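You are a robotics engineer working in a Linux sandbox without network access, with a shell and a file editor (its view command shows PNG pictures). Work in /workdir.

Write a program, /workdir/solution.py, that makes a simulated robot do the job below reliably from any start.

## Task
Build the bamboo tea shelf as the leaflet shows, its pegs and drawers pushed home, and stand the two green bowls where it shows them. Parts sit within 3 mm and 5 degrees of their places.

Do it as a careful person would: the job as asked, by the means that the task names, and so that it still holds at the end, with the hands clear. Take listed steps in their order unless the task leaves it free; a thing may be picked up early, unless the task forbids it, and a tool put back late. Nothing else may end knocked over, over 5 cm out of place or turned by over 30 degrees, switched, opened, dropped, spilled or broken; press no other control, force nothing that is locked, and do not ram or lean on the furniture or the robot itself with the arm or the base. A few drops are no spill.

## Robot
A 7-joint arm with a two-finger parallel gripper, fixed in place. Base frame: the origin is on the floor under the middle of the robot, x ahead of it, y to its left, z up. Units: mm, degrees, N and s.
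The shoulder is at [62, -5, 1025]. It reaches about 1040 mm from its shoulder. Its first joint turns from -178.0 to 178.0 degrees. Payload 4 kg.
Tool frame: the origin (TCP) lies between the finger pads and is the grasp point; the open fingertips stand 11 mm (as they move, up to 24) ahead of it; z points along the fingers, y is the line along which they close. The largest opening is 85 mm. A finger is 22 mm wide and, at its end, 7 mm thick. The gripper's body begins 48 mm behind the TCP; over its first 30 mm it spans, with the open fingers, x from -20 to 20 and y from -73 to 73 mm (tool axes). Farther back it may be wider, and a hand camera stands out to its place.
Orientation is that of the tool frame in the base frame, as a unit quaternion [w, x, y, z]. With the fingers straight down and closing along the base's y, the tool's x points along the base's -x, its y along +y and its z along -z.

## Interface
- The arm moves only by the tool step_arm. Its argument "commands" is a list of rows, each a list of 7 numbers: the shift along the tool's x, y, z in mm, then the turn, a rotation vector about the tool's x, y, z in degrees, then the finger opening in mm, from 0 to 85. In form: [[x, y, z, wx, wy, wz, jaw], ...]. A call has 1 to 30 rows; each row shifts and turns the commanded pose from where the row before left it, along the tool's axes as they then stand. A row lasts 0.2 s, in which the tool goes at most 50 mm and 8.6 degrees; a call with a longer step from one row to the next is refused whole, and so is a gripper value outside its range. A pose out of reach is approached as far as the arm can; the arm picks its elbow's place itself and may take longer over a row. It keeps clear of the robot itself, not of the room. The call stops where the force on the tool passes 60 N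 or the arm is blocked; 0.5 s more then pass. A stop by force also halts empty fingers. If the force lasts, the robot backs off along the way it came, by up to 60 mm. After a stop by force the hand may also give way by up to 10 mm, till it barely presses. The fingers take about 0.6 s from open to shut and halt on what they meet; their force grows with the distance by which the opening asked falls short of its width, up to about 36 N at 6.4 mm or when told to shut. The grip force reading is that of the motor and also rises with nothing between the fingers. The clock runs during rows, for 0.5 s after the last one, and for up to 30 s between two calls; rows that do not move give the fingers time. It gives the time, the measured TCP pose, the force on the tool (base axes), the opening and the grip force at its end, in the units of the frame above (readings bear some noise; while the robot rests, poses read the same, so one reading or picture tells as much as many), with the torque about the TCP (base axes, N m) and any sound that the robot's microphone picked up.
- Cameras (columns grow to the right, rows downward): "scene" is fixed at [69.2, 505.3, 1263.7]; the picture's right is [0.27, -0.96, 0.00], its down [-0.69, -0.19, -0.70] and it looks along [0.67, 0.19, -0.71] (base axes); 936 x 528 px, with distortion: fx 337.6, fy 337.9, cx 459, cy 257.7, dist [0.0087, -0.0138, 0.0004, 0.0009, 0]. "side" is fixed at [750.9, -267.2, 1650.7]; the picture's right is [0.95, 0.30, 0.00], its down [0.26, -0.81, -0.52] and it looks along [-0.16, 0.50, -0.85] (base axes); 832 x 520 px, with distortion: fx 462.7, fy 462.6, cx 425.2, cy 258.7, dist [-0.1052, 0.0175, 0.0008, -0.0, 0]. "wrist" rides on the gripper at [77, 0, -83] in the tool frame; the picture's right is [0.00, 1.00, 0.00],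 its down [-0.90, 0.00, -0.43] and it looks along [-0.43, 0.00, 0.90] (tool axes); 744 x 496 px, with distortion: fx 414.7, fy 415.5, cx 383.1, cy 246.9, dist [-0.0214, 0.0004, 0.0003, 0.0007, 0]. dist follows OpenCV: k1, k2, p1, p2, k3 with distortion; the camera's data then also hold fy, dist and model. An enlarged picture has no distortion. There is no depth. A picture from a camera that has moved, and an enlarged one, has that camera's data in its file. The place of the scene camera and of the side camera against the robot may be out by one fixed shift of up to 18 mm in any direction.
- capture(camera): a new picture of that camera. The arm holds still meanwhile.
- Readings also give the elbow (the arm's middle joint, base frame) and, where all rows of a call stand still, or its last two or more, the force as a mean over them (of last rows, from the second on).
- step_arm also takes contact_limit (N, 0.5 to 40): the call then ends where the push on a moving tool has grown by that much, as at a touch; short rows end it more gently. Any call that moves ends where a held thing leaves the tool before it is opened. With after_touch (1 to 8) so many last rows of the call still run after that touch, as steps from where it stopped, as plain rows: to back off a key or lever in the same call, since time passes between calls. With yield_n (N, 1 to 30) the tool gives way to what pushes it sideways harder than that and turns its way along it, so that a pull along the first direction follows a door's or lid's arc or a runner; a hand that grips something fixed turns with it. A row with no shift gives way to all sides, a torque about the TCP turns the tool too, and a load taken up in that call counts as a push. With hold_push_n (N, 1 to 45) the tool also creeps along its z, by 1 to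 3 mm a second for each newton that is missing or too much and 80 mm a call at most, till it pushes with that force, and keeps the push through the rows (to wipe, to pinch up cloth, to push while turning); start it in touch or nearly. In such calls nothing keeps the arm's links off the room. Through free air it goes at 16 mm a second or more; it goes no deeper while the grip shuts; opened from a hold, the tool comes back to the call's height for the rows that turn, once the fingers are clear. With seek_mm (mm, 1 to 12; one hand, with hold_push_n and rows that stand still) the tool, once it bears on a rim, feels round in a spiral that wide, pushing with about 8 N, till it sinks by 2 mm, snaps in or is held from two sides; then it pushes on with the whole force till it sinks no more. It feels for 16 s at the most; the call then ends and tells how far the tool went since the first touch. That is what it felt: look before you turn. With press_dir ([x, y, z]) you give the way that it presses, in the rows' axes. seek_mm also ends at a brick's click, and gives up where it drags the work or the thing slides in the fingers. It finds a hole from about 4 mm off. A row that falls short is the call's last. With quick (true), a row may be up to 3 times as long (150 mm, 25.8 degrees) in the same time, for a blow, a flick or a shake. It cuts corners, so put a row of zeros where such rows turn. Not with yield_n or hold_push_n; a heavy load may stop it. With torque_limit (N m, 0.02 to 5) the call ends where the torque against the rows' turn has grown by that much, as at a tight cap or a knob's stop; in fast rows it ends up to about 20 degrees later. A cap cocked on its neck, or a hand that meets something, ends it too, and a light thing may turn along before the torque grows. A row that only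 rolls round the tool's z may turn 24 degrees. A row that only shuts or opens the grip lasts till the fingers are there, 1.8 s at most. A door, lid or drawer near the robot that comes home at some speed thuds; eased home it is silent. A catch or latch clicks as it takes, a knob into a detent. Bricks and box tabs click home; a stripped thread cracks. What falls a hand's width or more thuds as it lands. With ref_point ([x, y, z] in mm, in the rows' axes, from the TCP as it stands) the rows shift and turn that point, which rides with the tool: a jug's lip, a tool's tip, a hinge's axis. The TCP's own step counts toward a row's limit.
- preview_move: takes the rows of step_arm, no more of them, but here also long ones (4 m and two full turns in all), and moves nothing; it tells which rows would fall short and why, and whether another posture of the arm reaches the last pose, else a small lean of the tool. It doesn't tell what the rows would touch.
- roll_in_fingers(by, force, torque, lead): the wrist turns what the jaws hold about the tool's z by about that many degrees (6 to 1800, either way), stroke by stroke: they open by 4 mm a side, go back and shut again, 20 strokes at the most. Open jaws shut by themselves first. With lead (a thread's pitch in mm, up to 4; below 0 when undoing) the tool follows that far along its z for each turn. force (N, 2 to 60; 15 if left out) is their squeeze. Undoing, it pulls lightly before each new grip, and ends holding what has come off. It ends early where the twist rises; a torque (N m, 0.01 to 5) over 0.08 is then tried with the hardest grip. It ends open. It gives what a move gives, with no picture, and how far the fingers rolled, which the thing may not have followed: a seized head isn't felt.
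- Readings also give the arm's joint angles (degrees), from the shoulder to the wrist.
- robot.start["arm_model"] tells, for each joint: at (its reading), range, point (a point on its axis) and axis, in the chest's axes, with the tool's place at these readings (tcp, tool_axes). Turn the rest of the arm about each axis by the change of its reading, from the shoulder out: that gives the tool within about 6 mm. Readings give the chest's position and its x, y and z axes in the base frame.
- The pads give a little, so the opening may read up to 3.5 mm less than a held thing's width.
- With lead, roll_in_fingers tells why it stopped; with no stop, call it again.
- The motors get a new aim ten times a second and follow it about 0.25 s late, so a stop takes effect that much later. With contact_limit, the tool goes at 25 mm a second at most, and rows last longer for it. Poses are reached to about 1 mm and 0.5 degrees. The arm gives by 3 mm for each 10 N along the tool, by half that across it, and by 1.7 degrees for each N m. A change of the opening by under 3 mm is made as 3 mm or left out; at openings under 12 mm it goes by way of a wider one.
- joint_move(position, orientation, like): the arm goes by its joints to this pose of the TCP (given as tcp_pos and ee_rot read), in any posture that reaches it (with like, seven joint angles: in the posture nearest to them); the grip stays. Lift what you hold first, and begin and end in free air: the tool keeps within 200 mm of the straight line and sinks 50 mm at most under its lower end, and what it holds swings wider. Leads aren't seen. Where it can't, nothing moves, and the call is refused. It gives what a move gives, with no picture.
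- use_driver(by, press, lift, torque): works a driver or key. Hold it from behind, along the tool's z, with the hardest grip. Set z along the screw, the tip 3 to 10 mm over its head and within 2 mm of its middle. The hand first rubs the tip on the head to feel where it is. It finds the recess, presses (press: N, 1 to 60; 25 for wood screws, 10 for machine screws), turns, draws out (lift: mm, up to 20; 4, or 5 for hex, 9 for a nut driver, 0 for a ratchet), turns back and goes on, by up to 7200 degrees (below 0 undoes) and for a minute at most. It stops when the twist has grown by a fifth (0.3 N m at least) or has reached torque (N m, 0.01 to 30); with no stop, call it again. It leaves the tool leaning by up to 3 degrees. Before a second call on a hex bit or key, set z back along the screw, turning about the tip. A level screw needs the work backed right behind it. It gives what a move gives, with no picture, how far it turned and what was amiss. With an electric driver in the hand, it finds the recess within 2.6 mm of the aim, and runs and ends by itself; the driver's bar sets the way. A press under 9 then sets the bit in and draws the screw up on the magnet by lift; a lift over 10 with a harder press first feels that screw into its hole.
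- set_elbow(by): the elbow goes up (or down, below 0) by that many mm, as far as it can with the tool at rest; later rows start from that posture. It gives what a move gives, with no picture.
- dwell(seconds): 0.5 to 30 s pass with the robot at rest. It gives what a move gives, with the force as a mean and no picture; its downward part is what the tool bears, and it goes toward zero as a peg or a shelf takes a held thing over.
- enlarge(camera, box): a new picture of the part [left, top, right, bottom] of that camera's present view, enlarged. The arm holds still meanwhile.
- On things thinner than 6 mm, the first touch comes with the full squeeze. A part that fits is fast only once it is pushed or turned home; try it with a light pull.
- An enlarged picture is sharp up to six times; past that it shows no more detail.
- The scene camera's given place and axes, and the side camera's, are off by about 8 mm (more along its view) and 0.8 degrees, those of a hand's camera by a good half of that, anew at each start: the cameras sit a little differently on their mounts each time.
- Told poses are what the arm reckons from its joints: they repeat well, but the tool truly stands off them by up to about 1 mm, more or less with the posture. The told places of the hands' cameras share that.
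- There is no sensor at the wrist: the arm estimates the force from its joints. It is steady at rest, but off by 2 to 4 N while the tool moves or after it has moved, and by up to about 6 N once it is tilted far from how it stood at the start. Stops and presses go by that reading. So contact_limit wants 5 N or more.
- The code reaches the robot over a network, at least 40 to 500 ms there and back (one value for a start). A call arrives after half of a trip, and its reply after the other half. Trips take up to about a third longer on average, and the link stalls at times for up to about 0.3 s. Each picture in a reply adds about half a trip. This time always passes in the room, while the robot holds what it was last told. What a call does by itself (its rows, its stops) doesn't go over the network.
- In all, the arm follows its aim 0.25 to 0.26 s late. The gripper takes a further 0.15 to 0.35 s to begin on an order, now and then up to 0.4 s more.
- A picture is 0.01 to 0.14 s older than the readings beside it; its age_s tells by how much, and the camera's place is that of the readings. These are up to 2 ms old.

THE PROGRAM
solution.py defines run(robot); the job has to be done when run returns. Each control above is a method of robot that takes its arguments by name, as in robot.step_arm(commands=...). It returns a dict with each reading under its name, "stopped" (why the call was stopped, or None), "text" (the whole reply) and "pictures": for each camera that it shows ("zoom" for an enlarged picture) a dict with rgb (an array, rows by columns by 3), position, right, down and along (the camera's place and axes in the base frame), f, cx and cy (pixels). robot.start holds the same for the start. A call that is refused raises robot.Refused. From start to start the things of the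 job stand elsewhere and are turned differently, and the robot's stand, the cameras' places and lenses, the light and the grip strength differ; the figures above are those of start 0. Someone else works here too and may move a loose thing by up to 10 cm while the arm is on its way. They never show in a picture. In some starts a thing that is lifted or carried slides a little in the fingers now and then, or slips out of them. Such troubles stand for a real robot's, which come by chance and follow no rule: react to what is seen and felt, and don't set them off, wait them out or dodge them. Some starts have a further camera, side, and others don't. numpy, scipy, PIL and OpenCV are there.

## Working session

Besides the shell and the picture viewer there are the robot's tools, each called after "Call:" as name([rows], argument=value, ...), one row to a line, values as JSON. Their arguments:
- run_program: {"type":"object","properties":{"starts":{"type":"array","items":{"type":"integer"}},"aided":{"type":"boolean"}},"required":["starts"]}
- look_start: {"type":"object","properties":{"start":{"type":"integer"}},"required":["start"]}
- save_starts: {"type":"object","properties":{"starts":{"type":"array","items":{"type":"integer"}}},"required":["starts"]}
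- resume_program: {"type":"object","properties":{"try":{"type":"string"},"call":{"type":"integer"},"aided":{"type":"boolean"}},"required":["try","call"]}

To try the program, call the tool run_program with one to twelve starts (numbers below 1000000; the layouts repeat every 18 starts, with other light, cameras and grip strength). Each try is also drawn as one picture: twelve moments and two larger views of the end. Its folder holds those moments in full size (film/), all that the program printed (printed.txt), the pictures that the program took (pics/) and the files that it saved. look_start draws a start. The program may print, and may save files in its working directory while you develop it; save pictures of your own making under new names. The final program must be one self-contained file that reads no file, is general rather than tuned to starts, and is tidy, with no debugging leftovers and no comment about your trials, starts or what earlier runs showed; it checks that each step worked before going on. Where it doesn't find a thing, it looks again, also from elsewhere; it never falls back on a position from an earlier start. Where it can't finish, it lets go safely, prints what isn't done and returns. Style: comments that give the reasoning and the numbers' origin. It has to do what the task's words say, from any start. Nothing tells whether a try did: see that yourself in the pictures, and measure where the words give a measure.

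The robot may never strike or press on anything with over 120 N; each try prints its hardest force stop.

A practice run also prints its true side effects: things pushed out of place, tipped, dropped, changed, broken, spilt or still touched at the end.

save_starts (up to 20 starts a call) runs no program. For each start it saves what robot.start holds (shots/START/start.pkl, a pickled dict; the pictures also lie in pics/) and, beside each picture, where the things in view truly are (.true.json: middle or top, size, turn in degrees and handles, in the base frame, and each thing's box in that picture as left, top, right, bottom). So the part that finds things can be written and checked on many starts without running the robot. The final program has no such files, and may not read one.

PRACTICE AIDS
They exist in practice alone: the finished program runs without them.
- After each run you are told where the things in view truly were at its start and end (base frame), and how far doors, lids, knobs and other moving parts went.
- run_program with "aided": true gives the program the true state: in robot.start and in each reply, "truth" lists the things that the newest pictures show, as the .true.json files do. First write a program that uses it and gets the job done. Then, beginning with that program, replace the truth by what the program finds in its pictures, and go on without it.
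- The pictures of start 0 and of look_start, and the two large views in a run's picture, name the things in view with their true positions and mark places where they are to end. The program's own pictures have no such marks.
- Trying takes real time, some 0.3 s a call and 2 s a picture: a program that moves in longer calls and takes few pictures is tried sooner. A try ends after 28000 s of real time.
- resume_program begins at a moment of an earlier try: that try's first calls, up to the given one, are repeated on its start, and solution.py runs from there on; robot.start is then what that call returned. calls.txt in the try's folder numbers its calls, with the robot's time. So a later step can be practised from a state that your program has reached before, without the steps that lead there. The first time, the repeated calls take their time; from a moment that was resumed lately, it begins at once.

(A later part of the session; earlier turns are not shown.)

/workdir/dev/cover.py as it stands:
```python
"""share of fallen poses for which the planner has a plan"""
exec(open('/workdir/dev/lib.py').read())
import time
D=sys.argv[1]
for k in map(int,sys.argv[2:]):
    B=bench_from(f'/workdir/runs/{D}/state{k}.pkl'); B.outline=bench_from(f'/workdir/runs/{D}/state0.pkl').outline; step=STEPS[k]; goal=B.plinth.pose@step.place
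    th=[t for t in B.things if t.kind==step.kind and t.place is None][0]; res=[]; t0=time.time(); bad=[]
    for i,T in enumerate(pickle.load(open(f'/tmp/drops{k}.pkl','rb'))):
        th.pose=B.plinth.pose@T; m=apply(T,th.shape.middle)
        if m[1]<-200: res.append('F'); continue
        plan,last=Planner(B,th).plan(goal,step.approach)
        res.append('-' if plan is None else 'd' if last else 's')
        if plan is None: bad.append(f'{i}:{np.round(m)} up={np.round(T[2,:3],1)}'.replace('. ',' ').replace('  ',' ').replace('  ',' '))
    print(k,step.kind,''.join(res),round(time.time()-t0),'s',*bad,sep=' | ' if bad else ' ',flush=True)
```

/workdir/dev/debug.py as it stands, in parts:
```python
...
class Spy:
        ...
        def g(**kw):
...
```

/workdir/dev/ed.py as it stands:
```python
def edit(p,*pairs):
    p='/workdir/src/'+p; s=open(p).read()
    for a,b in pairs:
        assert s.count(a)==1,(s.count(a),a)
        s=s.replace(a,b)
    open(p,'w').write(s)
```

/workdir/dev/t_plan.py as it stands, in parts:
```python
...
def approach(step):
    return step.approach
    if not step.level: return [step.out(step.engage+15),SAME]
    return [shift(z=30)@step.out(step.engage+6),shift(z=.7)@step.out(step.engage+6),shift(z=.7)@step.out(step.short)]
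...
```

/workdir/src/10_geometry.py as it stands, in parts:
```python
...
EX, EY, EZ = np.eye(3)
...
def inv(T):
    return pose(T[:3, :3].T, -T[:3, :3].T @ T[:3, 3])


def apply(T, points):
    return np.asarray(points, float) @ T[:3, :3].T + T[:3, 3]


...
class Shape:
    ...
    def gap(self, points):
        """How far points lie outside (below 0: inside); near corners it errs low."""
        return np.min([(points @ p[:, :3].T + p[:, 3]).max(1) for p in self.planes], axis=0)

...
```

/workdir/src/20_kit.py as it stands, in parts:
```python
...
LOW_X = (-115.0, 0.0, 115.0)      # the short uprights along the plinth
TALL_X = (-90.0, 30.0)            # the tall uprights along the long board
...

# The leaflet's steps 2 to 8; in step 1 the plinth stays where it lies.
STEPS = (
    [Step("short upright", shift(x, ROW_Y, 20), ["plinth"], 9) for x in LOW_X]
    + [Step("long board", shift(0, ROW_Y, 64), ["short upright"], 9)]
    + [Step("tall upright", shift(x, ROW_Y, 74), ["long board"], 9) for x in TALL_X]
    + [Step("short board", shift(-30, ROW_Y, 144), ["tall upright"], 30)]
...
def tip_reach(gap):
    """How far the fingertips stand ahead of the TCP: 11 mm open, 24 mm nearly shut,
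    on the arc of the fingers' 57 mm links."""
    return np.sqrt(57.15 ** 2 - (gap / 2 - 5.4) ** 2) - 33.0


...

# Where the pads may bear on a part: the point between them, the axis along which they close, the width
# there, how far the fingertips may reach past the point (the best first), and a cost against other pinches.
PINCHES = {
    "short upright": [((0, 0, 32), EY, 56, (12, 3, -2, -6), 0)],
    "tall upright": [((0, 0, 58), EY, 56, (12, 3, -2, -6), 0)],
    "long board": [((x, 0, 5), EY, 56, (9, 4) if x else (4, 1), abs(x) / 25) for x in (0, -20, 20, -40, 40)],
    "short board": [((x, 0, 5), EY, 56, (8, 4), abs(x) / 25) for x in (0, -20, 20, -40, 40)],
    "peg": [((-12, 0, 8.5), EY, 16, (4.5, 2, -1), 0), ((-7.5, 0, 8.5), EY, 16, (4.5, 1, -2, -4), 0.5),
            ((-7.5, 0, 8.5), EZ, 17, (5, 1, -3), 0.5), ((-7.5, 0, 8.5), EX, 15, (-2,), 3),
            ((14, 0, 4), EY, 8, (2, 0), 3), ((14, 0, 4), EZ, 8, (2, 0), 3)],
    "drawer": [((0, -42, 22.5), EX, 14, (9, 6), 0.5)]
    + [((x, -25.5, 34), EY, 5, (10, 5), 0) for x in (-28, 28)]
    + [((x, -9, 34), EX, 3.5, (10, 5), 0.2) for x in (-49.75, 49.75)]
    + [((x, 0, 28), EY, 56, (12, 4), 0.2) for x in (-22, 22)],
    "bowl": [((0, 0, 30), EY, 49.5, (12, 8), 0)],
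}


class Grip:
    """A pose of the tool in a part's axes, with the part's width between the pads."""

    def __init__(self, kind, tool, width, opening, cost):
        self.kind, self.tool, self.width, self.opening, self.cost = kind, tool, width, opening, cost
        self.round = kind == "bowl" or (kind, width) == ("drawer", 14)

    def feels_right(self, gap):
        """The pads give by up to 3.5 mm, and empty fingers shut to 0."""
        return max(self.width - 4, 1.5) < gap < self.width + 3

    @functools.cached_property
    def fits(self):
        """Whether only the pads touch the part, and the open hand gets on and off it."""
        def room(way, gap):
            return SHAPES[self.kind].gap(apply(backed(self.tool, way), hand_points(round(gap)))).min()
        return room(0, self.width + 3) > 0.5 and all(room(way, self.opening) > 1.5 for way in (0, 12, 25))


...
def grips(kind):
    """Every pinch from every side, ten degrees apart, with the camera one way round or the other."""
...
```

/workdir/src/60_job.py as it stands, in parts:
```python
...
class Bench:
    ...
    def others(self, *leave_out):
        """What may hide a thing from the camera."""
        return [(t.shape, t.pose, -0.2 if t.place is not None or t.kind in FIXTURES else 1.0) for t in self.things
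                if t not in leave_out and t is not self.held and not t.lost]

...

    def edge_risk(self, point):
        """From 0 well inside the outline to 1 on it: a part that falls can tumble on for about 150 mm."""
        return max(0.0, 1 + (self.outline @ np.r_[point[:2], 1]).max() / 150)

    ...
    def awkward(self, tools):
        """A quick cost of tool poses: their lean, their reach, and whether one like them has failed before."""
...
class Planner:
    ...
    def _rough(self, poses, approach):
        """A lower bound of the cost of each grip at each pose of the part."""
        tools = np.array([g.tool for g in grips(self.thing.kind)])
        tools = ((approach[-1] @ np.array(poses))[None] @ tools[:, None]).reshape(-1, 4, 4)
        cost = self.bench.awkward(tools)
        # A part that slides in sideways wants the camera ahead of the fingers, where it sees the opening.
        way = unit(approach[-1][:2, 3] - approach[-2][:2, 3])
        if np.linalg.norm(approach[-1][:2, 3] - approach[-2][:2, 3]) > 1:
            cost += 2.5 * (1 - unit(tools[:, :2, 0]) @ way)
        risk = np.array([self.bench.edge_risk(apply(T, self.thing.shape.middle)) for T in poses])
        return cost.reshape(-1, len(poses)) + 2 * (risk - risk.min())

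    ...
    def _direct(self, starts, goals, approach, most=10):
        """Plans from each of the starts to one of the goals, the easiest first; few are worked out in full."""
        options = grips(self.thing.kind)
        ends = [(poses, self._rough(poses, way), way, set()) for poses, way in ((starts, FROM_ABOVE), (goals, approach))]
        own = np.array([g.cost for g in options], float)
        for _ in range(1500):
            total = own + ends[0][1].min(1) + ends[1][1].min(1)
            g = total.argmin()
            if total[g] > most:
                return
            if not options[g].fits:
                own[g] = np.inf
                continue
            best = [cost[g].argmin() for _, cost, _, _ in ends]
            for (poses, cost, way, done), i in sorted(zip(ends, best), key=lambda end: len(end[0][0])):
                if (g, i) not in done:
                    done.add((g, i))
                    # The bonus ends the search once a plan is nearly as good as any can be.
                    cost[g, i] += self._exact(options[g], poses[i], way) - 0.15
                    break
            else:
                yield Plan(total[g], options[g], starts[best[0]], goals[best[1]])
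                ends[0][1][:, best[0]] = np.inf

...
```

```bash
cd /workdir; cat > /tmp/e.py <<'EOF'
exec(open('/workdir/dev/ed.py').read())
s=open('/workdir/src/20_kit.py').read()
a=s.index('# Where the pads may bear'); b=s.index('class Grip:')
s=s[:a]+'''# Where the pads may bear on a part: the point between them, the axis along which they close, the width
# there, how far the fingertips may reach past the point (the best first), and a cost against other pinches.
# Those that cost 2 or more are for a part that has fallen awkwardly; a part's twin turns give their mirror images.
PINCHES = {
    "short upright": [((0, 0, 32), EY, 56, (12, 3, -2, -6), 0), ((0, 0, 49), EY, 30, (3, 0), 3), ((0, 0, 22), EZ, 62, (3, -2), 2.5)]
    + [((0, y, z), EX, 10, (9, 2), 2.5) for y, z in ((0, 44), (19, 22), (19, 35))],
    "tall upright": [((0, 0, 58), EY, 56, (12, 3, -2, -6), 0), ((0, 0, 92), EY, 30, (9, 3, -1), 2), ((0, 27, 35), EZ, 70, (3, -2), 3)]
    + [((0, 0, z), EY, 56, (12, 3, -2), 2) for z in (10, 35)]
    + [((0, y, z), EX, 10, (9, 2), 2.5) for y, z in ((0, 0), (0, 93), (19, 10), (19, 35), (19, 60))],
    "long board": [((x, 0, 5), EY, 56, (9, 4, 0) if x else (4, 1), abs(x) / 25) for x in range(-120, 121, 20)]
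    + [((x, 20, 5), EZ, 10, (8, 2), 3 + abs(x) / 50) for x in range(-120, 121, 40)],
    "short board": [((x, 0, 5), EY, 56, (8, 4, 0), abs(x) / 25) for x in range(0, 81, 20)]
    + [((x, 20, 5), EZ, 10, (8, 2), 3 + abs(x) / 50) for x in (0, 40, 80)],
    "peg": [((-12, 0, 8.5), EY, 16, (4.5, 2, -1), 0), ((-7.5, 0, 8.5), EY, 16, (4.5, 1, -2, -4), 0.5),
            ((-7.5, 0, 8.5), EZ, 17, (5, 1, -3), 0.5), ((-7.5, 0, 8.5), EX, 15, (-2,), 3), ((8.5, 0, 4), EX, 47, (3, 0), 3)]
    + [((x, 0, 4), axis, 8, (2, 0), 3) for x in (14, 24) for axis in (EY, EZ)],
    "drawer": [((0, -42, 22.5), EX, 14, (9, 6), 0.5), ((0, -42, 22.5), EZ, 14, (9, 6), 2), ((0, 26.25, 34), EY, 3.5, (10, 5), 2)]
    + [((x, -25.5, 34), EY, 5, (10, 5), 0) for x in (-28, 28)]
    + [((x, -9, 34), EX, 3.5, (10, 5), 0.2) for x in (-49.75, 49.75)]
    + [((x, 0, 28), EY, 56, (12, 4), 0.2) for x in (-22, 22)]
    + [((x, 0, z), EY, 56, (12, 4), 2) for x in (-40, 40) for z in (10, 32)]
    + [((x, y, 21), EZ, 42, (9, 4), 2) for x, y in ((-49.75, 0), (49.75, 0), (0, 26.25))],
    "bowl": [((0, 0, 30), EY, 49.5, (12, 8), 0), ((0, 0, 30), EY, 49.5, (3, -1), 2), ((0, 0, 2), EY, 31, (3, 1), 3),
             ((0, 0, 16), EZ, 32, (3, -3), 3)],
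}


'''+s[b:]
open('/workdir/src/20_kit.py','w').write(s)
edit('20_kit.py',
('''# The leaflet's steps 2 to 8; in step 1 the plinth stays where it lies.
''','''# The leaflet's steps 2 to 8; in step 1 the plinth stays where it lies. Uprights go in from right to left,
# so that none is carried from the rack over another.
'''),
('["plinth"], 9) for x in LOW_X]','["plinth"], 9) for x in LOW_X[::-1]]'),
('["long board"], 9) for x in TALL_X]','["long board"], 9) for x in TALL_X[::-1]]'))
edit('60_job.py',
('''    def edge_risk(self, point):
''','''    def buried(self, points, *leave_out):
        """Which of the points lie in the table or in a thing."""
        hit = points[:, 2] < self.table
        for shape, T, _ in self.others(*leave_out):
            near = np.flatnonzero(np.linalg.norm(points - apply(T, shape.middle), axis=1) < shape.radius)
            hit[near] |= shape.gap(apply(inv(T), points[near])) < 0
        return hit

    def edge_risk(self, point):
'''),
('''        tools = np.array([g.tool for g in grips(self.thing.kind)])
        tools = ((approach[-1] @ np.array(poses))[None] @ tools[:, None]).reshape(-1, 4, 4)
        cost = self.bench.awkward(tools)
''','''        options = grips(self.thing.kind)
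        tools = ((approach[-1] @ np.array(poses))[None] @ np.array([g.tool for g in options])[:, None]).reshape(-1, 4, 4)
        cost = self.bench.awkward(tools)
        # Most grips fail by the corners of the fingertips alone.
        for corner in np.array([g.tips for g in options]).repeat(len(poses), 0).transpose(1, 0, 2):
            left = np.flatnonzero(np.isfinite(cost))
            points = np.einsum("nij,nj->ni", tools[left, :3, :3], corner[left]) + tools[left, :3, 3]
            cost[left[self.bench.buried(points, self.thing)]] = np.inf
'''),
('for _ in range(1500):','for _ in range(3000):'))
edit('20_kit.py',
('''        self.round = kind == "bowl" or (kind, width) == ("drawer", 14)
''','''        self.round = kind == "bowl" or (kind, width) == ("drawer", 14)
        self.tips = np.array([(x, side * (gap / 2 + 7), tip_reach(gap)) for gap in (width, opening)
                              for x in (-11, 11) for side in (-1, 1)])
'''))
EOF
python3 /tmp/e.py
(OMP_NUM_THREADS=1 timeout 570 python3 dev/cover.py 029_start34 1 3 5 7 9 11 > /tmp/d1.txt 2>&1 &) ; OMP_NUM_THREADS=1 timeout 570 python3 dev/cover.py 029_start34 2 4 6 8 10 12; sleep 5; cat /tmp/d1.txt
```

```text
2 short upright ssssssssssssssssssssssssssssss 159 s
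4 tall upright ssdssssdssssdsdssdddddssdsdsdd 51 s
6 | short board | ddddddFddddddddddddddd-ddddddd | 34 | s | 22:[-26 -79 15.] up=[-0 0.4 0.9]
1 short upright sddsdddsdsddddddsddddsdsddddds 51 s
3 long board ddddddddddddddddddddsddddddddd 27 s
5 | tall upright | sssss-ssssssssssssssssssssssss | 151 | s | 5:[-56 -35 25.] up=[-1 0 0.]
```

```bash
cd /workdir && ls -la . src dev && wc -l src/*.py && ps aux | grep -c python
```

```text
.:
total 160
drwxr-xr-x  9 agent agent   4096 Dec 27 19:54 .
drwxr-xr-x 22 root  root    4096 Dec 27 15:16 ..
drwxr-xr-x  2 agent agent   4096 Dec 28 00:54 __pycache__
drwxr-xr-x  2 agent agent   4096 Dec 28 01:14 dev
drwxr-xr-x  2 agent agent   4096 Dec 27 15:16 pics
drwxr-xr-x 71 agent agent   4096 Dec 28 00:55 runs
drwxr-xr-x 20 agent agent   4096 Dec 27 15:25 shots
-rw-r--r--  1 agent agent 124664 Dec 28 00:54 solution.py
drwxr-xr-x  2 agent agent   4096 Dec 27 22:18 src
drwxr-xr-x  3 agent agent   4096 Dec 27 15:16 start0

dev:
total 136
drwxr-xr-x 2 agent agent 4096 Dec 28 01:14 .
drwxr-xr-x 9 agent agent 4096 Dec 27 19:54 ..
-rw-r--r-- 1 agent agent 2122 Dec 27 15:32 base0.py
-rwxr-xr-x 1 agent agent  112 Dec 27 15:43 build.sh
-rw-r--r-- 1 agent agent  923 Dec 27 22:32 chk.py
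-rw-r--r-- 1 agent agent  970 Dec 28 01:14 cover.py
-rw-r--r-- 1 agent agent 6573 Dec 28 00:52 debug.py
-rw-r--r-- 1 agent agent 2926 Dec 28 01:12 drops.py
-rw-r--r-- 1 agent agent  178 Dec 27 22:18 ed.py
-rw-r--r-- 1 agent agent 4432 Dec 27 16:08 exp1.py
-rw-r--r-- 1 agent agent 2114 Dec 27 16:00 exp2.py
-rw-r--r-- 1 agent agent 1233 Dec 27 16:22 exp3.py
-rw-r--r-- 1 agent agent 1869 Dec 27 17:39 exp4.py
-rw-r--r-- 1 agent agent 2297 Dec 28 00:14 exp5.py
-rw-r--r-- 1 agent agent  779 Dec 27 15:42 k1.py
-rw-r--r-- 1 agent agent 4141 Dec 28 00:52 lib.py
-rwxr-xr-x 1 agent agent  296 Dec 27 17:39 log.sh
-rw-r--r-- 1 agent agent  611 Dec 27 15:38 m1.py
-rw-r--r-- 1 agent agent  431 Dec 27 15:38 m2.py
-rw-r--r-- 1 agent agent 1319 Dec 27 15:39 m3.py
-rw-r--r-- 1 agent agent 2513 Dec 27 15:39 m4.py
-rw-r--r-- 1 agent agent  945 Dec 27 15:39 m5.py
-rw-r--r-- 1 agent agent  852 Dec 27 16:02 m6.py
-rw-r--r-- 1 agent agent  554 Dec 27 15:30 mont.py
-rw-r--r-- 1 agent agent   12 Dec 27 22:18 resume.py
-rw-r--r-- 1 agent agent 2330 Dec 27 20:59 t_ba.py
-rw-r--r-- 1 agent agent 1504 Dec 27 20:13 t_find.py
-rw-r--r-- 1 agent agent 1128 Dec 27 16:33 t_leaf.py
-rw-r--r-- 1 agent agent 1921 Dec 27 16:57 t_plan.py
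-rw-r--r-- 1 agent agent  795 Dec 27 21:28 t_plan2.py
-rw-r--r-- 1 agent agent  931 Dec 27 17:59 t_shelf.py

src:
total 144
drwxr-xr-x 2 agent agent  4096 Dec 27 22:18 .
drwxr-xr-x 9 agent agent  4096 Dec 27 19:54 ..
-rw-r--r-- 1 agent agent  8653 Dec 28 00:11 10_geometry.py
-rw-r--r-- 1 agent agent 13371 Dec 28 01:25 20_kit.py
-rw-r--r-- 1 agent agent 21887 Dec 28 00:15 30_vision.py
-rw-r--r-- 1 agent agent 12394 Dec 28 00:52 50_arm.py
-rw-r--r-- 1 agent agent 13794 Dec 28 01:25 60_job.py
-rw-r--r-- 1 agent agent 15028 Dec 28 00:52 70_survey.py
-rw-r--r-- 1 agent agent 26055 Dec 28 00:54 80_build.py
-rw-r--r-- 1 agent agent  6718 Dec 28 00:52 90_main.py
   223 src/10_geometry.py
   242 src/20_kit.py
   403 src/30_vision.py
   231 src/50_arm.py
   254 src/60_job.py
   274 src/70_survey.py
   463 src/80_build.py
   149 src/90_main.py
  2239 total
2
```

```bash
cd /workdir && cat src/10_geometry.py src/20_kit.py
```

```text
import collections
import contextlib
import functools
import itertools

import cv2
import numpy as np
from scipy import ndimage
from scipy.spatial import ConvexHull, cKDTree
from scipy.spatial.transform import Rotation

# ------------------------------------------------------------------ poses
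# A pose is a 4 x 4 matrix; lengths are mm, angles degrees.

EX, EY, EZ = np.eye(3)


def unit(v):
    v = np.asarray(v, float)
    return v / np.maximum(np.linalg.norm(v, axis=-1, keepdims=True), 1e-12)


def pose(rot=None, at=(0, 0, 0)):
    T = np.eye(4)
    if rot is not None:
        T[:3, :3] = rot
    T[:3, 3] = at
    return T


def shift(x=0.0, y=0.0, z=0.0):
    return pose(None, (x, y, z))


def turn(axis, degrees):
    return pose(Rotation.from_rotvec(unit(axis) * np.radians(degrees)).as_matrix())


def raised(T, height):
    return shift(z=height) @ T


def backed(T, way):
    return T @ shift(z=-way)


def inv(T):
    return pose(T[:3, :3].T, -T[:3, :3].T @ T[:3, 3])


def apply(T, points):
    return np.asarray(points, float) @ T[:3, :3].T + T[:3, 3]


def rotvec(R):
    return np.degrees(Rotation.from_matrix(R[:3, :3]).as_rotvec())


def small_pose(d):
    """The pose of a shift d[:3] and a rotation vector d[3:]."""
    return pose(Rotation.from_rotvec(np.radians(d[3:])).as_matrix(), d[:3])


def difference(A, B):
    """Shift and rotation vector that lead from pose A to pose B, in A's axes."""
    D = inv(A) @ B
    return np.r_[D[:3, 3], rotvec(D)]


def distance(A, B):
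    d = difference(A, B)
    return np.linalg.norm(d[:3]), np.linalg.norm(d[3:])


def blend(path, step):
    """The poses of a path, with more between them so that they lie a step (or a quarter as many degrees) apart."""
    poses = [path[0]]
    for A, B in zip(path, path[1:]):
        d = difference(A, B)
        count = int(max(np.linalg.norm(d[:3]), 4 * np.linalg.norm(d[3:])) / step) + 1
        poses += [A @ small_pose(d * (i + 1) / count) for i in range(count)]
    return poses


def heading(v):
    return np.degrees(np.arctan2(v[1], v[0]))


def lean(T):
    """The angle between a pose's z axis and the vertical."""
    return np.degrees(np.arccos(np.clip(T[2, 2], -1, 1)))


def wrap(degrees):
    return (degrees + 180) % 360 - 180


# ------------------------------------------------------------------ shapes

def box(x0, x1, y0, y1, z0, z1):
    return np.array(list(itertools.product((x0, x1), (y0, y1), (z0, z1))), float)


def prism(outline, axis, lo, hi):
    """A convex outline, given in the two other axes, drawn out along an axis."""
    return np.vstack([np.insert(np.array(outline, float), axis, end, axis=1) for end in (lo, hi)])


def ring(radius, level, axis=2, centre=(0, 0), sides=32):
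    a = np.arange(sides) * 2 * np.pi / sides
    flat = np.c_[np.cos(a), np.sin(a)] * radius + centre
    return np.insert(flat, axis, level, axis=1)


def slotted(x0, x1, y0, y1, z0, z1, slots, y_mid, width, length):
    """A board with through slots across it at the x places `slots`, as boxes."""
    a, b = y_mid - length / 2, y_mid + length / 2
    cuts = [x0] + [x + s * width / 2 for x in slots for s in (-1, 1)] + [x1]
    return [box(x0, x1, y0, a, z0, z1), box(x0, x1, b, y1, z0, z1)] + [
        box(lo, hi, a, b, z0, z1) for lo, hi in zip(cuts[::2], cuts[1::2])]


def skin(pieces, spacing):
    """Points about `spacing` apart all over the surfaces of convex pieces."""
    points = []
    for piece in pieces:
        for a, b, c in piece[ConvexHull(piece).simplices]:
            n = int(max(np.linalg.norm(b - a), np.linalg.norm(c - a), np.linalg.norm(c - b)) / spacing) + 1
            i, j = np.nonzero(np.add.outer(np.arange(n + 1), np.arange(n + 1)) <= n)
            points.append(a + np.outer(i / n, b - a) + np.outer(j / n, c - a))
    points = np.vstack(points)
    return points[np.unique(np.round(points / (0.7 * spacing)), axis=0, return_index=True)[1]]


class Shape:
    """A rigid thing as a union of convex pieces, each with a colour.

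    It knows the points along its visible edges (for fitting it to pictures),
    which sight lines it blocks and how near a point is to it.
    """

    def __init__(self, pieces, spacing=2.0, circles=()):
        self.colours = [c for c, _ in pieces]
        self.pieces = [np.asarray(v, float) for _, v in pieces]
        self.corners = np.vstack(self.pieces)
        self.lo, self.hi = self.corners.min(0), self.corners.max(0)
        self.middle = (self.lo + self.hi) / 2
        self.radius = np.linalg.norm(self.corners - self.middle, axis=1).max()
        hulls = [ConvexHull(v) for v in self.pieces]
        self.planes = [np.unique(np.round(h.equations, 6), axis=0) for h in hulls]
        if spacing:
            self._sample_edges(hulls, spacing, circles)

    def _sample_edges(self, hulls, spacing, circles):
        rows = []
        for hull in hulls:
            for i, simplex in enumerate(hull.simplices):
                for k, j in enumerate(hull.neighbors[i]):
                    n1, n2 = hull.equations[i, :3], hull.equations[j, :3]
                    if j < i or n1 @ n2 > 0.9999:
                        continue
                    a, b = hull.points[np.delete(simplex, k)]
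                    count = max(1, int(np.linalg.norm(b - a) / spacing))
                    for t in (np.arange(count) + 0.5) / count:
                        rows.append(np.r_[a + t * (b - a), unit(b - a), n1, n2])
        rows = np.array(rows)
        # Seams between pieces are no edges: round a true edge the solid fills
        # clearly less, or clearly more, than half a circle.
        a = (np.arange(24) + 0.5) * np.pi / 12
        u, v = rows[:, 6:9], np.cross(rows[:, 3:6], rows[:, 6:9])
        probes = rows[:, None, :3] + 0.2 * (np.cos(a)[:, None] * u[:, None] + np.sin(a)[:, None] * v[:, None])
        filled = (self.gap(probes.reshape(-1, 3)) < 0).reshape(len(rows), -1).mean(1)
        # The facets of a round piece show only where they form its outline.
        facet = (np.sum(rows[:, 6:9] * rows[:, 9:12], 1) > 0.9) & (filled < 0.55)
        keep = facet | (filled < 0.42) | ((filled > 0.58) & (filled < 0.95))
        rows, facet, hollow = rows[keep], facet[keep], filled[keep] > 0.58
        # Sharp edges are eased by about half a millimetre, so they show a little inside the corner.
        rows[:, :3] -= 0.12 * (rows[:, 6:9] + rows[:, 9:12]) * ~(facet | hollow)[:, None]
        for circle in circles:
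            along = unit(np.roll(circle, -1, 0) - np.roll(circle, 1, 0))
            rows = np.vstack([rows, np.c_[circle, along, np.zeros((len(circle), 6))]])
            facet, hollow = (np.r_[flag, np.zeros(len(circle), bool)] for flag in (facet, hollow))
        self.points, self.along = rows[:, :3], rows[:, 3:6]
        self.normal_a, self.normal_b = rows[:, 6:9], rows[:, 9:12]
        self.facet, self.hollow = facet, hollow

    @staticmethod
    def union(placed):
        """One shape out of several, each at a pose."""
        whole = Shape([(c, apply(T, v)) for shape, T in placed for c, v in zip(shape.colours, shape.pieces)], 0)
        whole.points = np.vstack([apply(T, shape.points) for shape, T in placed])
        for name in ("along", "normal_a", "normal_b"):
            setattr(whole, name, np.vstack([getattr(shape, name) @ T[:3, :3].T for shape, T in placed]))
        for name in ("facet", "hollow"):
            setattr(whole, name, np.concatenate([getattr(shape, name) for shape, _ in placed]))
        return whole

    def surface(self):
        return skin(self.pieces, 5)

    def gap(self, points):
        """How far points lie outside (below 0: inside); near corners it errs low."""
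        return np.min([(points @ p[:, :3].T + p[:, 3]).max(1) for p in self.planes], axis=0)

    def blocks(self, points, eye, grow=-0.2):
        """Which of the lines from points to the eye pass through the shape."""
        rays = eye - points
        t = np.clip(np.sum((self.middle - points) * rays, 1) / np.sum(rays * rays, 1), 0, 1)
        near = np.linalg.norm(points + t[:, None] * rays - self.middle, axis=1) < self.radius + 2 * max(grow, 0)
        hit = np.zeros(len(points), bool)
        if not near.any():
            return hit
        points, rays = points[near], rays[near]
        for p in self.planes:
            height, rate = points @ p[:, :3].T + p[:, 3] - grow, rays @ p[:, :3].T
            rate = np.where(np.abs(rate) < 1e-9, 1e-9, rate)
            cross = -height / rate
            enter = np.where(rate < 0, cross, 0).max(1).clip(0)
            leave = np.where(rate > 0, cross, 1).min(1)
            hit[near] |= enter < leave
        return hit

# ------------------------------------------------------------------ the kit
# Sizes are measured on the parts; places are taken from the leaflet's drawings.
# Each part's frame is the shelf's as it is built: x to the right seen from the
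# front, y to the back, z up, with the origin on the face that the part rests on.

BAMBOO, WALNUT, GREEN, BRASS, GREY, PRINT = range(6)

SLOT_W, SLOT_L = 11.0, 31.0
LOW_X = (-115.0, 0.0, 115.0)      # the short uprights along the plinth
TALL_X = (-90.0, 30.0)            # the tall uprights along the long board
ROW_Y = 10.0                      # the row of slots, behind the plinth's middle
SHEET = turn(EX, 60.5)            # the leaflet's sheet, which leans back on its stand


def tenon(z_root, z_end):
    """A 30 x 10 mm tenon, its two narrow sides chamfered at the end."""
    z_bevel = z_end - np.sign(z_end - z_root) * 1.5
    return prism([(-15, z_root), (15, z_root), (15, z_bevel), (13.5, z_end), (-13.5, z_end), (-15, z_bevel)], 0, -5, 5)


def coloured(colour, pieces):
    return [(colour, piece) for piece in pieces]


def knob(radius_a, y_a, radius_b, y_b):
    return np.vstack([ring(r, y, 1, (0, 22.5), 16) for r, y in ((radius_a, y_a), (radius_b, y_b))])


SHAPES = {
    "plinth": Shape(coloured(WALNUT, slotted(-138, 138, -45, 45, 0, 20, LOW_X, ROW_Y, SLOT_W, SLOT_L)
                             + [box(-138, 138, 39, 45, 20, 30)]), 3.0),
    "short upright": Shape(coloured(BAMBOO, [box(-5, 5, -28, 28, 0, 44), tenon(0, -9), tenon(44, 53)])),
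    "tall upright": Shape(coloured(BAMBOO, [
        box(-5, 5, -28, 28, 0, 70), tenon(0, -9), box(-5, 5, -15, 15, 70, 79.5),
        box(-5, 5, -15, -4.7, 79.5, 89.3), box(-5, 5, 4.7, 15, 79.5, 89.3), tenon(89.3, 100)])),
    "long board": Shape(coloured(BAMBOO, slotted(-130, 130, -28, 28, 0, 10, sorted(LOW_X + TALL_X), 0, SLOT_W, SLOT_L)), 3.0),
    "short board": Shape(coloured(BAMBOO, slotted(-88, 88, -28, 28, 0, 10, (-60, 60), 0, SLOT_W, SLOT_L)), 3.0),
    "peg": Shape(coloured(WALNUT, [
        box(-15, 0, -8, 8, 0, 17),
        prism([(0, -4), (26, -4), (32, -2.5), (32, 2.5), (26, 4), (0, 4)], 2, 0, 8)]), 1.0),
    "drawer": Shape([(WALNUT, box(-51.5, 51.5, -28, -23, 3, 43))] + coloured(BAMBOO, [
        box(-51.5, 51.5, -28, 28, 0, 3), box(-51.5, 51.5, 24.5, 28, 3, 42),
        box(-51.5, -48, -23, 24.5, 3, 42), box(48, 51.5, -23, 24.5, 3, 42)]) + coloured(BRASS, [
        knob(4, -28, 4, -33), knob(4, -33, 7, -36), knob(7, -36, 7, -45)])),
    "bowl": Shape(coloured(GREEN, [np.vstack([ring(15.5, 0), ring(15.5, 4)]), np.vstack([ring(15.5, 4), ring(25, 32)])]),
                  circles=[ring(22.5, 32, sides=48)]),
    # The two grey boards that the parts come on; each has its origin on the table under its middle.
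    "rack": Shape(coloured(GREY, [box(-130, 130, -145, 145, 0, 8), box(-111, 111, -19, 39, 8, 18)]), 4.0),
    "mat": Shape(coloured(GREY, [box(-135, 135, -145, 145, 0, 8)]), 4.0),
    # The leaflet with its stand, the origin in the middle of its lower edge. It is found by its largest
    # drawing, the shelf from above.
    "leaflet": Shape(coloured(PRINT, [prism([(0, 0), (151, 267), (195, 267), (195, 0)], 0, -212, 212)]), 0),
    "drawing": Shape([(colour, apply(SHEET, piece)) for colour, piece in (
        (WALNUT, box(8, 191, 18, 78, -0.6, 0)), (BAMBOO, box(13.5, 185.5, 36, 73.5, 0, 0.6)),
        (GREEN, box(70, 90, 45, 65, 0, 0.3)))], 3.0, [apply(SHEET, ring(16.5, 0.7, centre=(x, 55))) for x in (79.5, 158)]),
}
FIXTURES = ("rack", "mat", "leaflet")
FRAME = ("plinth", "short upright", "long board", "tall upright", "short board")

# How many of each there are, the large ones first: what they cover need not be searched again.
LOOSE = {"long board": 1, "short board": 1, "tall upright": 2, "drawer": 2, "short upright": 3, "bowl": 2, "peg": 2}

SAME = np.eye(4)


def flipped(height):
    return shift(z=height) @ turn(EX, 180)


# The turns after which a part looks and fits the same.
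TWINS = {
    "short upright": [a @ b for a in (SAME, turn(EZ, 180)) for b in (SAME, flipped(44))],
    "tall upright": [SAME, turn(EZ, 180)],
    "long board": [SAME, flipped(10)],
    "short board": [a @ b for a in (SAME, turn(EZ, 180)) for b in (SAME, flipped(10))],
    "bowl": [turn(EZ, a) for a in range(0, 360, 15)],
}

# The ways in which a part can lie: first as it is built, then as it may come to rest after a fall.
RESTS = {
    "short upright": [SAME, turn(EY, 90)],
    "tall upright": [SAME, turn(EY, 90)],
    "peg": [SAME, turn(EX, 90), turn(EX, -90), turn(EX, 180), turn(EY, -90)],
    "drawer": [SAME, turn(EX, -90), turn(EX, 180), turn(EY, 90), turn(EY, -90)],
    "bowl": [SAME, turn(EX, 180), turn(EX, 71)],
}

# Of these, the ways in which it stands firmly enough to be set down.
STAGE_RESTS = {**RESTS, "short upright": [turn(EY, 90)], "tall upright": [turn(EY, 90)]}

# A fallen part may also lean on something.
TILTS = [turn(axis, angle) for angle in (15, -15, 35, -35) for axis in (EX, EY)]

# Where a part can be set down to be taken anew: the parts of the grey boards that are flat.
SPOTS = {"rack": [(x, y) for x in (-65, 0, 65) for y in (-84, 92)], "mat": [(75, y) for y in (-80, 0, 80)]}


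class Step:
    """A part's place in the shelf's axes and its way into it.

    way: the direction in which it goes home, in its own axes.
    engage: how far from home it first meets the parts of the kinds `base`.
    short: how far from home the fingers let go of it; it is pushed from there.
    """

    def __init__(self, kind, place, base, engage, way=-EZ, short=0.0):
        self.kind, self.place, self.base = kind, place, base
        self.engage, self.way, self.short = engage, way, short
        self.level = way[2] == 0
        # A part that slides in is held just above the surface that it will rest on: a peg has 1.3 mm of
        # play in height, a drawer 2 mm.
        self.lift = shift(z=0.6 * self.level)
        self.hover = self.out(engage + (6 if self.level else 13))
        self.approach = [raised(self.hover, 30), self.hover, self.out(short)]

    def out(self, by):
        """The part's pose that far short of home, in the axes that it has at home."""
        return self.lift @ shift(*(-by * self.way))


def leaning(kind, place, sway):
    """A place in the shelf's axes with the upper frame swayed along the shelf. The joints' play lets the tall
    uprights (70 mm high, 10 thick) tip on their shoulders till the short board is about 10 mm over."""
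    if kind == "tall upright":
        return raised(place, abs(sway) / 14) @ turn(EY, np.degrees(sway / 70))
    return shift(sway * (place[2, 3] - 74) / 70, 0, abs(sway) / 7) @ place if place[2, 3] > 100 else place


# The leaflet's steps 2 to 8; in step 1 the plinth stays where it lies. Uprights go in from right to left,
# so that none is carried from the rack over another.
STEPS = (
    [Step("short upright", shift(x, ROW_Y, 20), ["plinth"], 9) for x in LOW_X[::-1]]
    + [Step("long board", shift(0, ROW_Y, 64), ["short upright"], 9)]
    + [Step("tall upright", shift(x, ROW_Y, 74), ["long board"], 9) for x in TALL_X[::-1]]
    + [Step("short board", shift(-30, ROW_Y, 144), ["tall upright"], 30)]
    + [Step("peg", shift(x, ROW_Y, 154) @ turn(EZ, yaw), ["tall upright", "short board"], 32, EX, 14)
       for x, yaw in ((-95, 0), (35, 180))]
    + [Step("drawer", shift(x, ROW_Y, 20), ["short upright", "long board"], 56, EY, 40) for x in (-57.5, 57.5)]
    + [Step("bowl", shift(x, ROW_Y, z), FRAME, 0) for x, z in ((88, 74), (-30, 154))])


# ------------------------------------------------------------------ the hand

CAMERA_IN_TOOL = pose(np.array([[0, 1, 0], [-0.903, 0, -0.429], [-0.429, 0, 0.903]]).T, (77, 0, -83.3))


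def tip_reach(gap):
    """How far the fingertips stand ahead of the TCP: 11 mm open, 24 mm nearly shut,
    on the arc of the fingers' 57 mm links."""
    return np.sqrt(57.15 ** 2 - (gap / 2 - 5.4) ** 2) - 33.0


def finger_pieces(gap):
    """Each finger's pad, its carrier, and its linkage. The linkage's outer joint swings on a 32 mm link, so the
    hand, 146 mm wide there when open, is still 126 mm wide when shut."""
    g, tip = gap / 2, tip_reach(gap)
    swing = np.radians(33.7) - np.arcsin((g - 5.4) / 57.15)
    y, z = 30.6 + 31.7 * np.cos(swing), -83.5 + 31.7 * np.sin(swing)
    one = [box(-11, 11, g, g + 7, tip - 38, tip),
           prism([(g + 7, tip - 3), (g + 12, tip - 7), (g + 17, tip - 34), (g + 30, tip - 46), (g + 30, tip - 58),
                  (g + 1, tip - 52), (g + 1, tip - 38)], 0, -11, 11),
           prism([(g + 2, tip - 46), (g + 8, tip - 39), (g + 32, tip - 49), (y + 9, z + 4), (y + 9, z - 6),
                  (38, -100), (8, -100)], 0, -20, 20)]
    return one + [piece * (1, -1, 1) for piece in one]


@functools.lru_cache(64)
def finger_shape(gap):
    return Shape(coloured(GREY, finger_pieces(gap)), 0)


# The gripper's body, the wrist behind it, and the hand camera on its bracket.
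HAND_BODY = skin([box(-20, 20, -40, 40, -80, -48), np.vstack([ring(40, -78, sides=12), ring(50, -310, sides=12)]),
                  box(45, 110, -25, 25, -125, -68), box(30, 90, -48, 48, -205, -135)], 10)


@functools.lru_cache(None)
def hand_points(gap):
    """Points on the whole hand with the fingers that far open, in the tool's axes."""
    pieces = finger_pieces(gap)
    return np.vstack([skin(pieces[0::3], 3.5), skin(pieces[1::3], 5), skin(pieces[2::3], 9), HAND_BODY])


# Where the pads may bear on a part: the point between them, the axis along which they close, the width
# there, how far the fingertips may reach past the point (the best first), and a cost against other pinches.
# Those that cost 2 or more are for a part that has fallen awkwardly; a part's twin turns give their mirror images.
PINCHES = {
    "short upright": [((0, 0, 32), EY, 56, (12, 3, -2, -6), 0), ((0, 0, 49), EY, 30, (3, 0), 3), ((0, 0, 22), EZ, 62, (3, -2), 2.5)]
    + [((0, y, z), EX, 10, (9, 2), 2.5) for y, z in ((0, 44), (19, 22), (19, 35))],
    "tall upright": [((0, 0, 58), EY, 56, (12, 3, -2, -6), 0), ((0, 0, 92), EY, 30, (9, 3, -1), 2), ((0, 27, 35), EZ, 70, (3, -2), 3)]
    + [((0, 0, z), EY, 56, (12, 3, -2), 2) for z in (10, 35)]
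    + [((0, y, z), EX, 10, (9, 2), 2.5) for y, z in ((0, 0), (0, 93), (19, 10), (19, 35), (19, 60))],
    "long board": [((x, 0, 5), EY, 56, (9, 4, 0) if x else (4, 1), abs(x) / 25) for x in range(-120, 121, 20)]
    + [((x, 20, 5), EZ, 10, (8, 2), 3 + abs(x) / 50) for x in range(-120, 121, 40)],
    "short board": [((x, 0, 5), EY, 56, (8, 4, 0), abs(x) / 25) for x in range(0, 81, 20)]
    + [((x, 20, 5), EZ, 10, (8, 2), 3 + abs(x) / 50) for x in (0, 40, 80)],
    "peg": [((-12, 0, 8.5), EY, 16, (4.5, 2, -1), 0), ((-7.5, 0, 8.5), EY, 16, (4.5, 1, -2, -4), 0.5),
            ((-7.5, 0, 8.5), EZ, 17, (5, 1, -3), 0.5), ((-7.5, 0, 8.5), EX, 15, (-2,), 3), ((8.5, 0, 4), EX, 47, (3, 0), 3)]
    + [((x, 0, 4), axis, 8, (2, 0), 3) for x in (14, 24) for axis in (EY, EZ)],
    "drawer": [((0, -42, 22.5), EX, 14, (9, 6), 0.5), ((0, -42, 22.5), EZ, 14, (9, 6), 2), ((0, 26.25, 34), EY, 3.5, (10, 5), 2)]
    + [((x, -25.5, 34), EY, 5, (10, 5), 0) for x in (-28, 28)]
    + [((x, -9, 34), EX, 3.5, (10, 5), 0.2) for x in (-49.75, 49.75)]
    + [((x, 0, 28), EY, 56, (12, 4), 0.2) for x in (-22, 22)]
    + [((x, 0, z), EY, 56, (12, 4), 2) for x in (-40, 40) for z in (10, 32)]
    + [((x, y, 21), EZ, 42, (9, 4), 2) for x, y in ((-49.75, 0), (49.75, 0), (0, 26.25))],
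    "bowl": [((0, 0, 30), EY, 49.5, (12, 8), 0), ((0, 0, 30), EY, 49.5, (3, -1), 2), ((0, 0, 2), EY, 31, (3, 1), 3),
             ((0, 0, 16), EZ, 32, (3, -3), 3)],
}


class Grip:
    """A pose of the tool in a part's axes, with the part's width between the pads."""

    def __init__(self, kind, tool, width, opening, cost):
        self.kind, self.tool, self.width, self.opening, self.cost = kind, tool, width, opening, cost
        self.round = kind == "bowl" or (kind, width) == ("drawer", 14)
        self.tips = np.array([(x, side * (gap / 2 + 7), tip_reach(gap)) for gap in (width, opening)
                              for x in (-11, 11) for side in (-1, 1)])

    def feels_right(self, gap):
        """The pads give by up to 3.5 mm, and empty fingers shut to 0."""
        return max(self.width - 4, 1.5) < gap < self.width + 3

    def fits(self):
        """Whether only the pads touch the part, and the open hand gets on and off it."""
        def room(way, gap):
            return SHAPES[self.kind].gap(apply(backed(self.tool, way), hand_points(round(gap)))).min()
        return room(0, self.width + 3) > 0.5 and all(room(way, self.opening) > 1.5 for way in (0, 12, 25))


@functools.lru_cache(None)
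def grips(kind):
    """Every pinch from every side, ten degrees apart, with the camera one way round or the other."""
    found = []
    for point, axis, width, depths, cost in PINCHES[kind]:
        for angle, y, (rank, depth) in itertools.product(range(0, 360, 10), (axis, -axis), enumerate(depths)):
            z = apply(turn(axis, angle), np.roll(axis, 1))
            tool = pose(np.c_[np.cross(y, z), y, z], point + z * (depth - tip_reach(width)))
            # The fingers open by 17 mm more than the width; by 9 mm where there is no room for that.
            found += [Grip(kind, tool, width, width + extra, cost + 0.5 * rank + (extra < 10)) for extra in (17, 9)]
    return found
```

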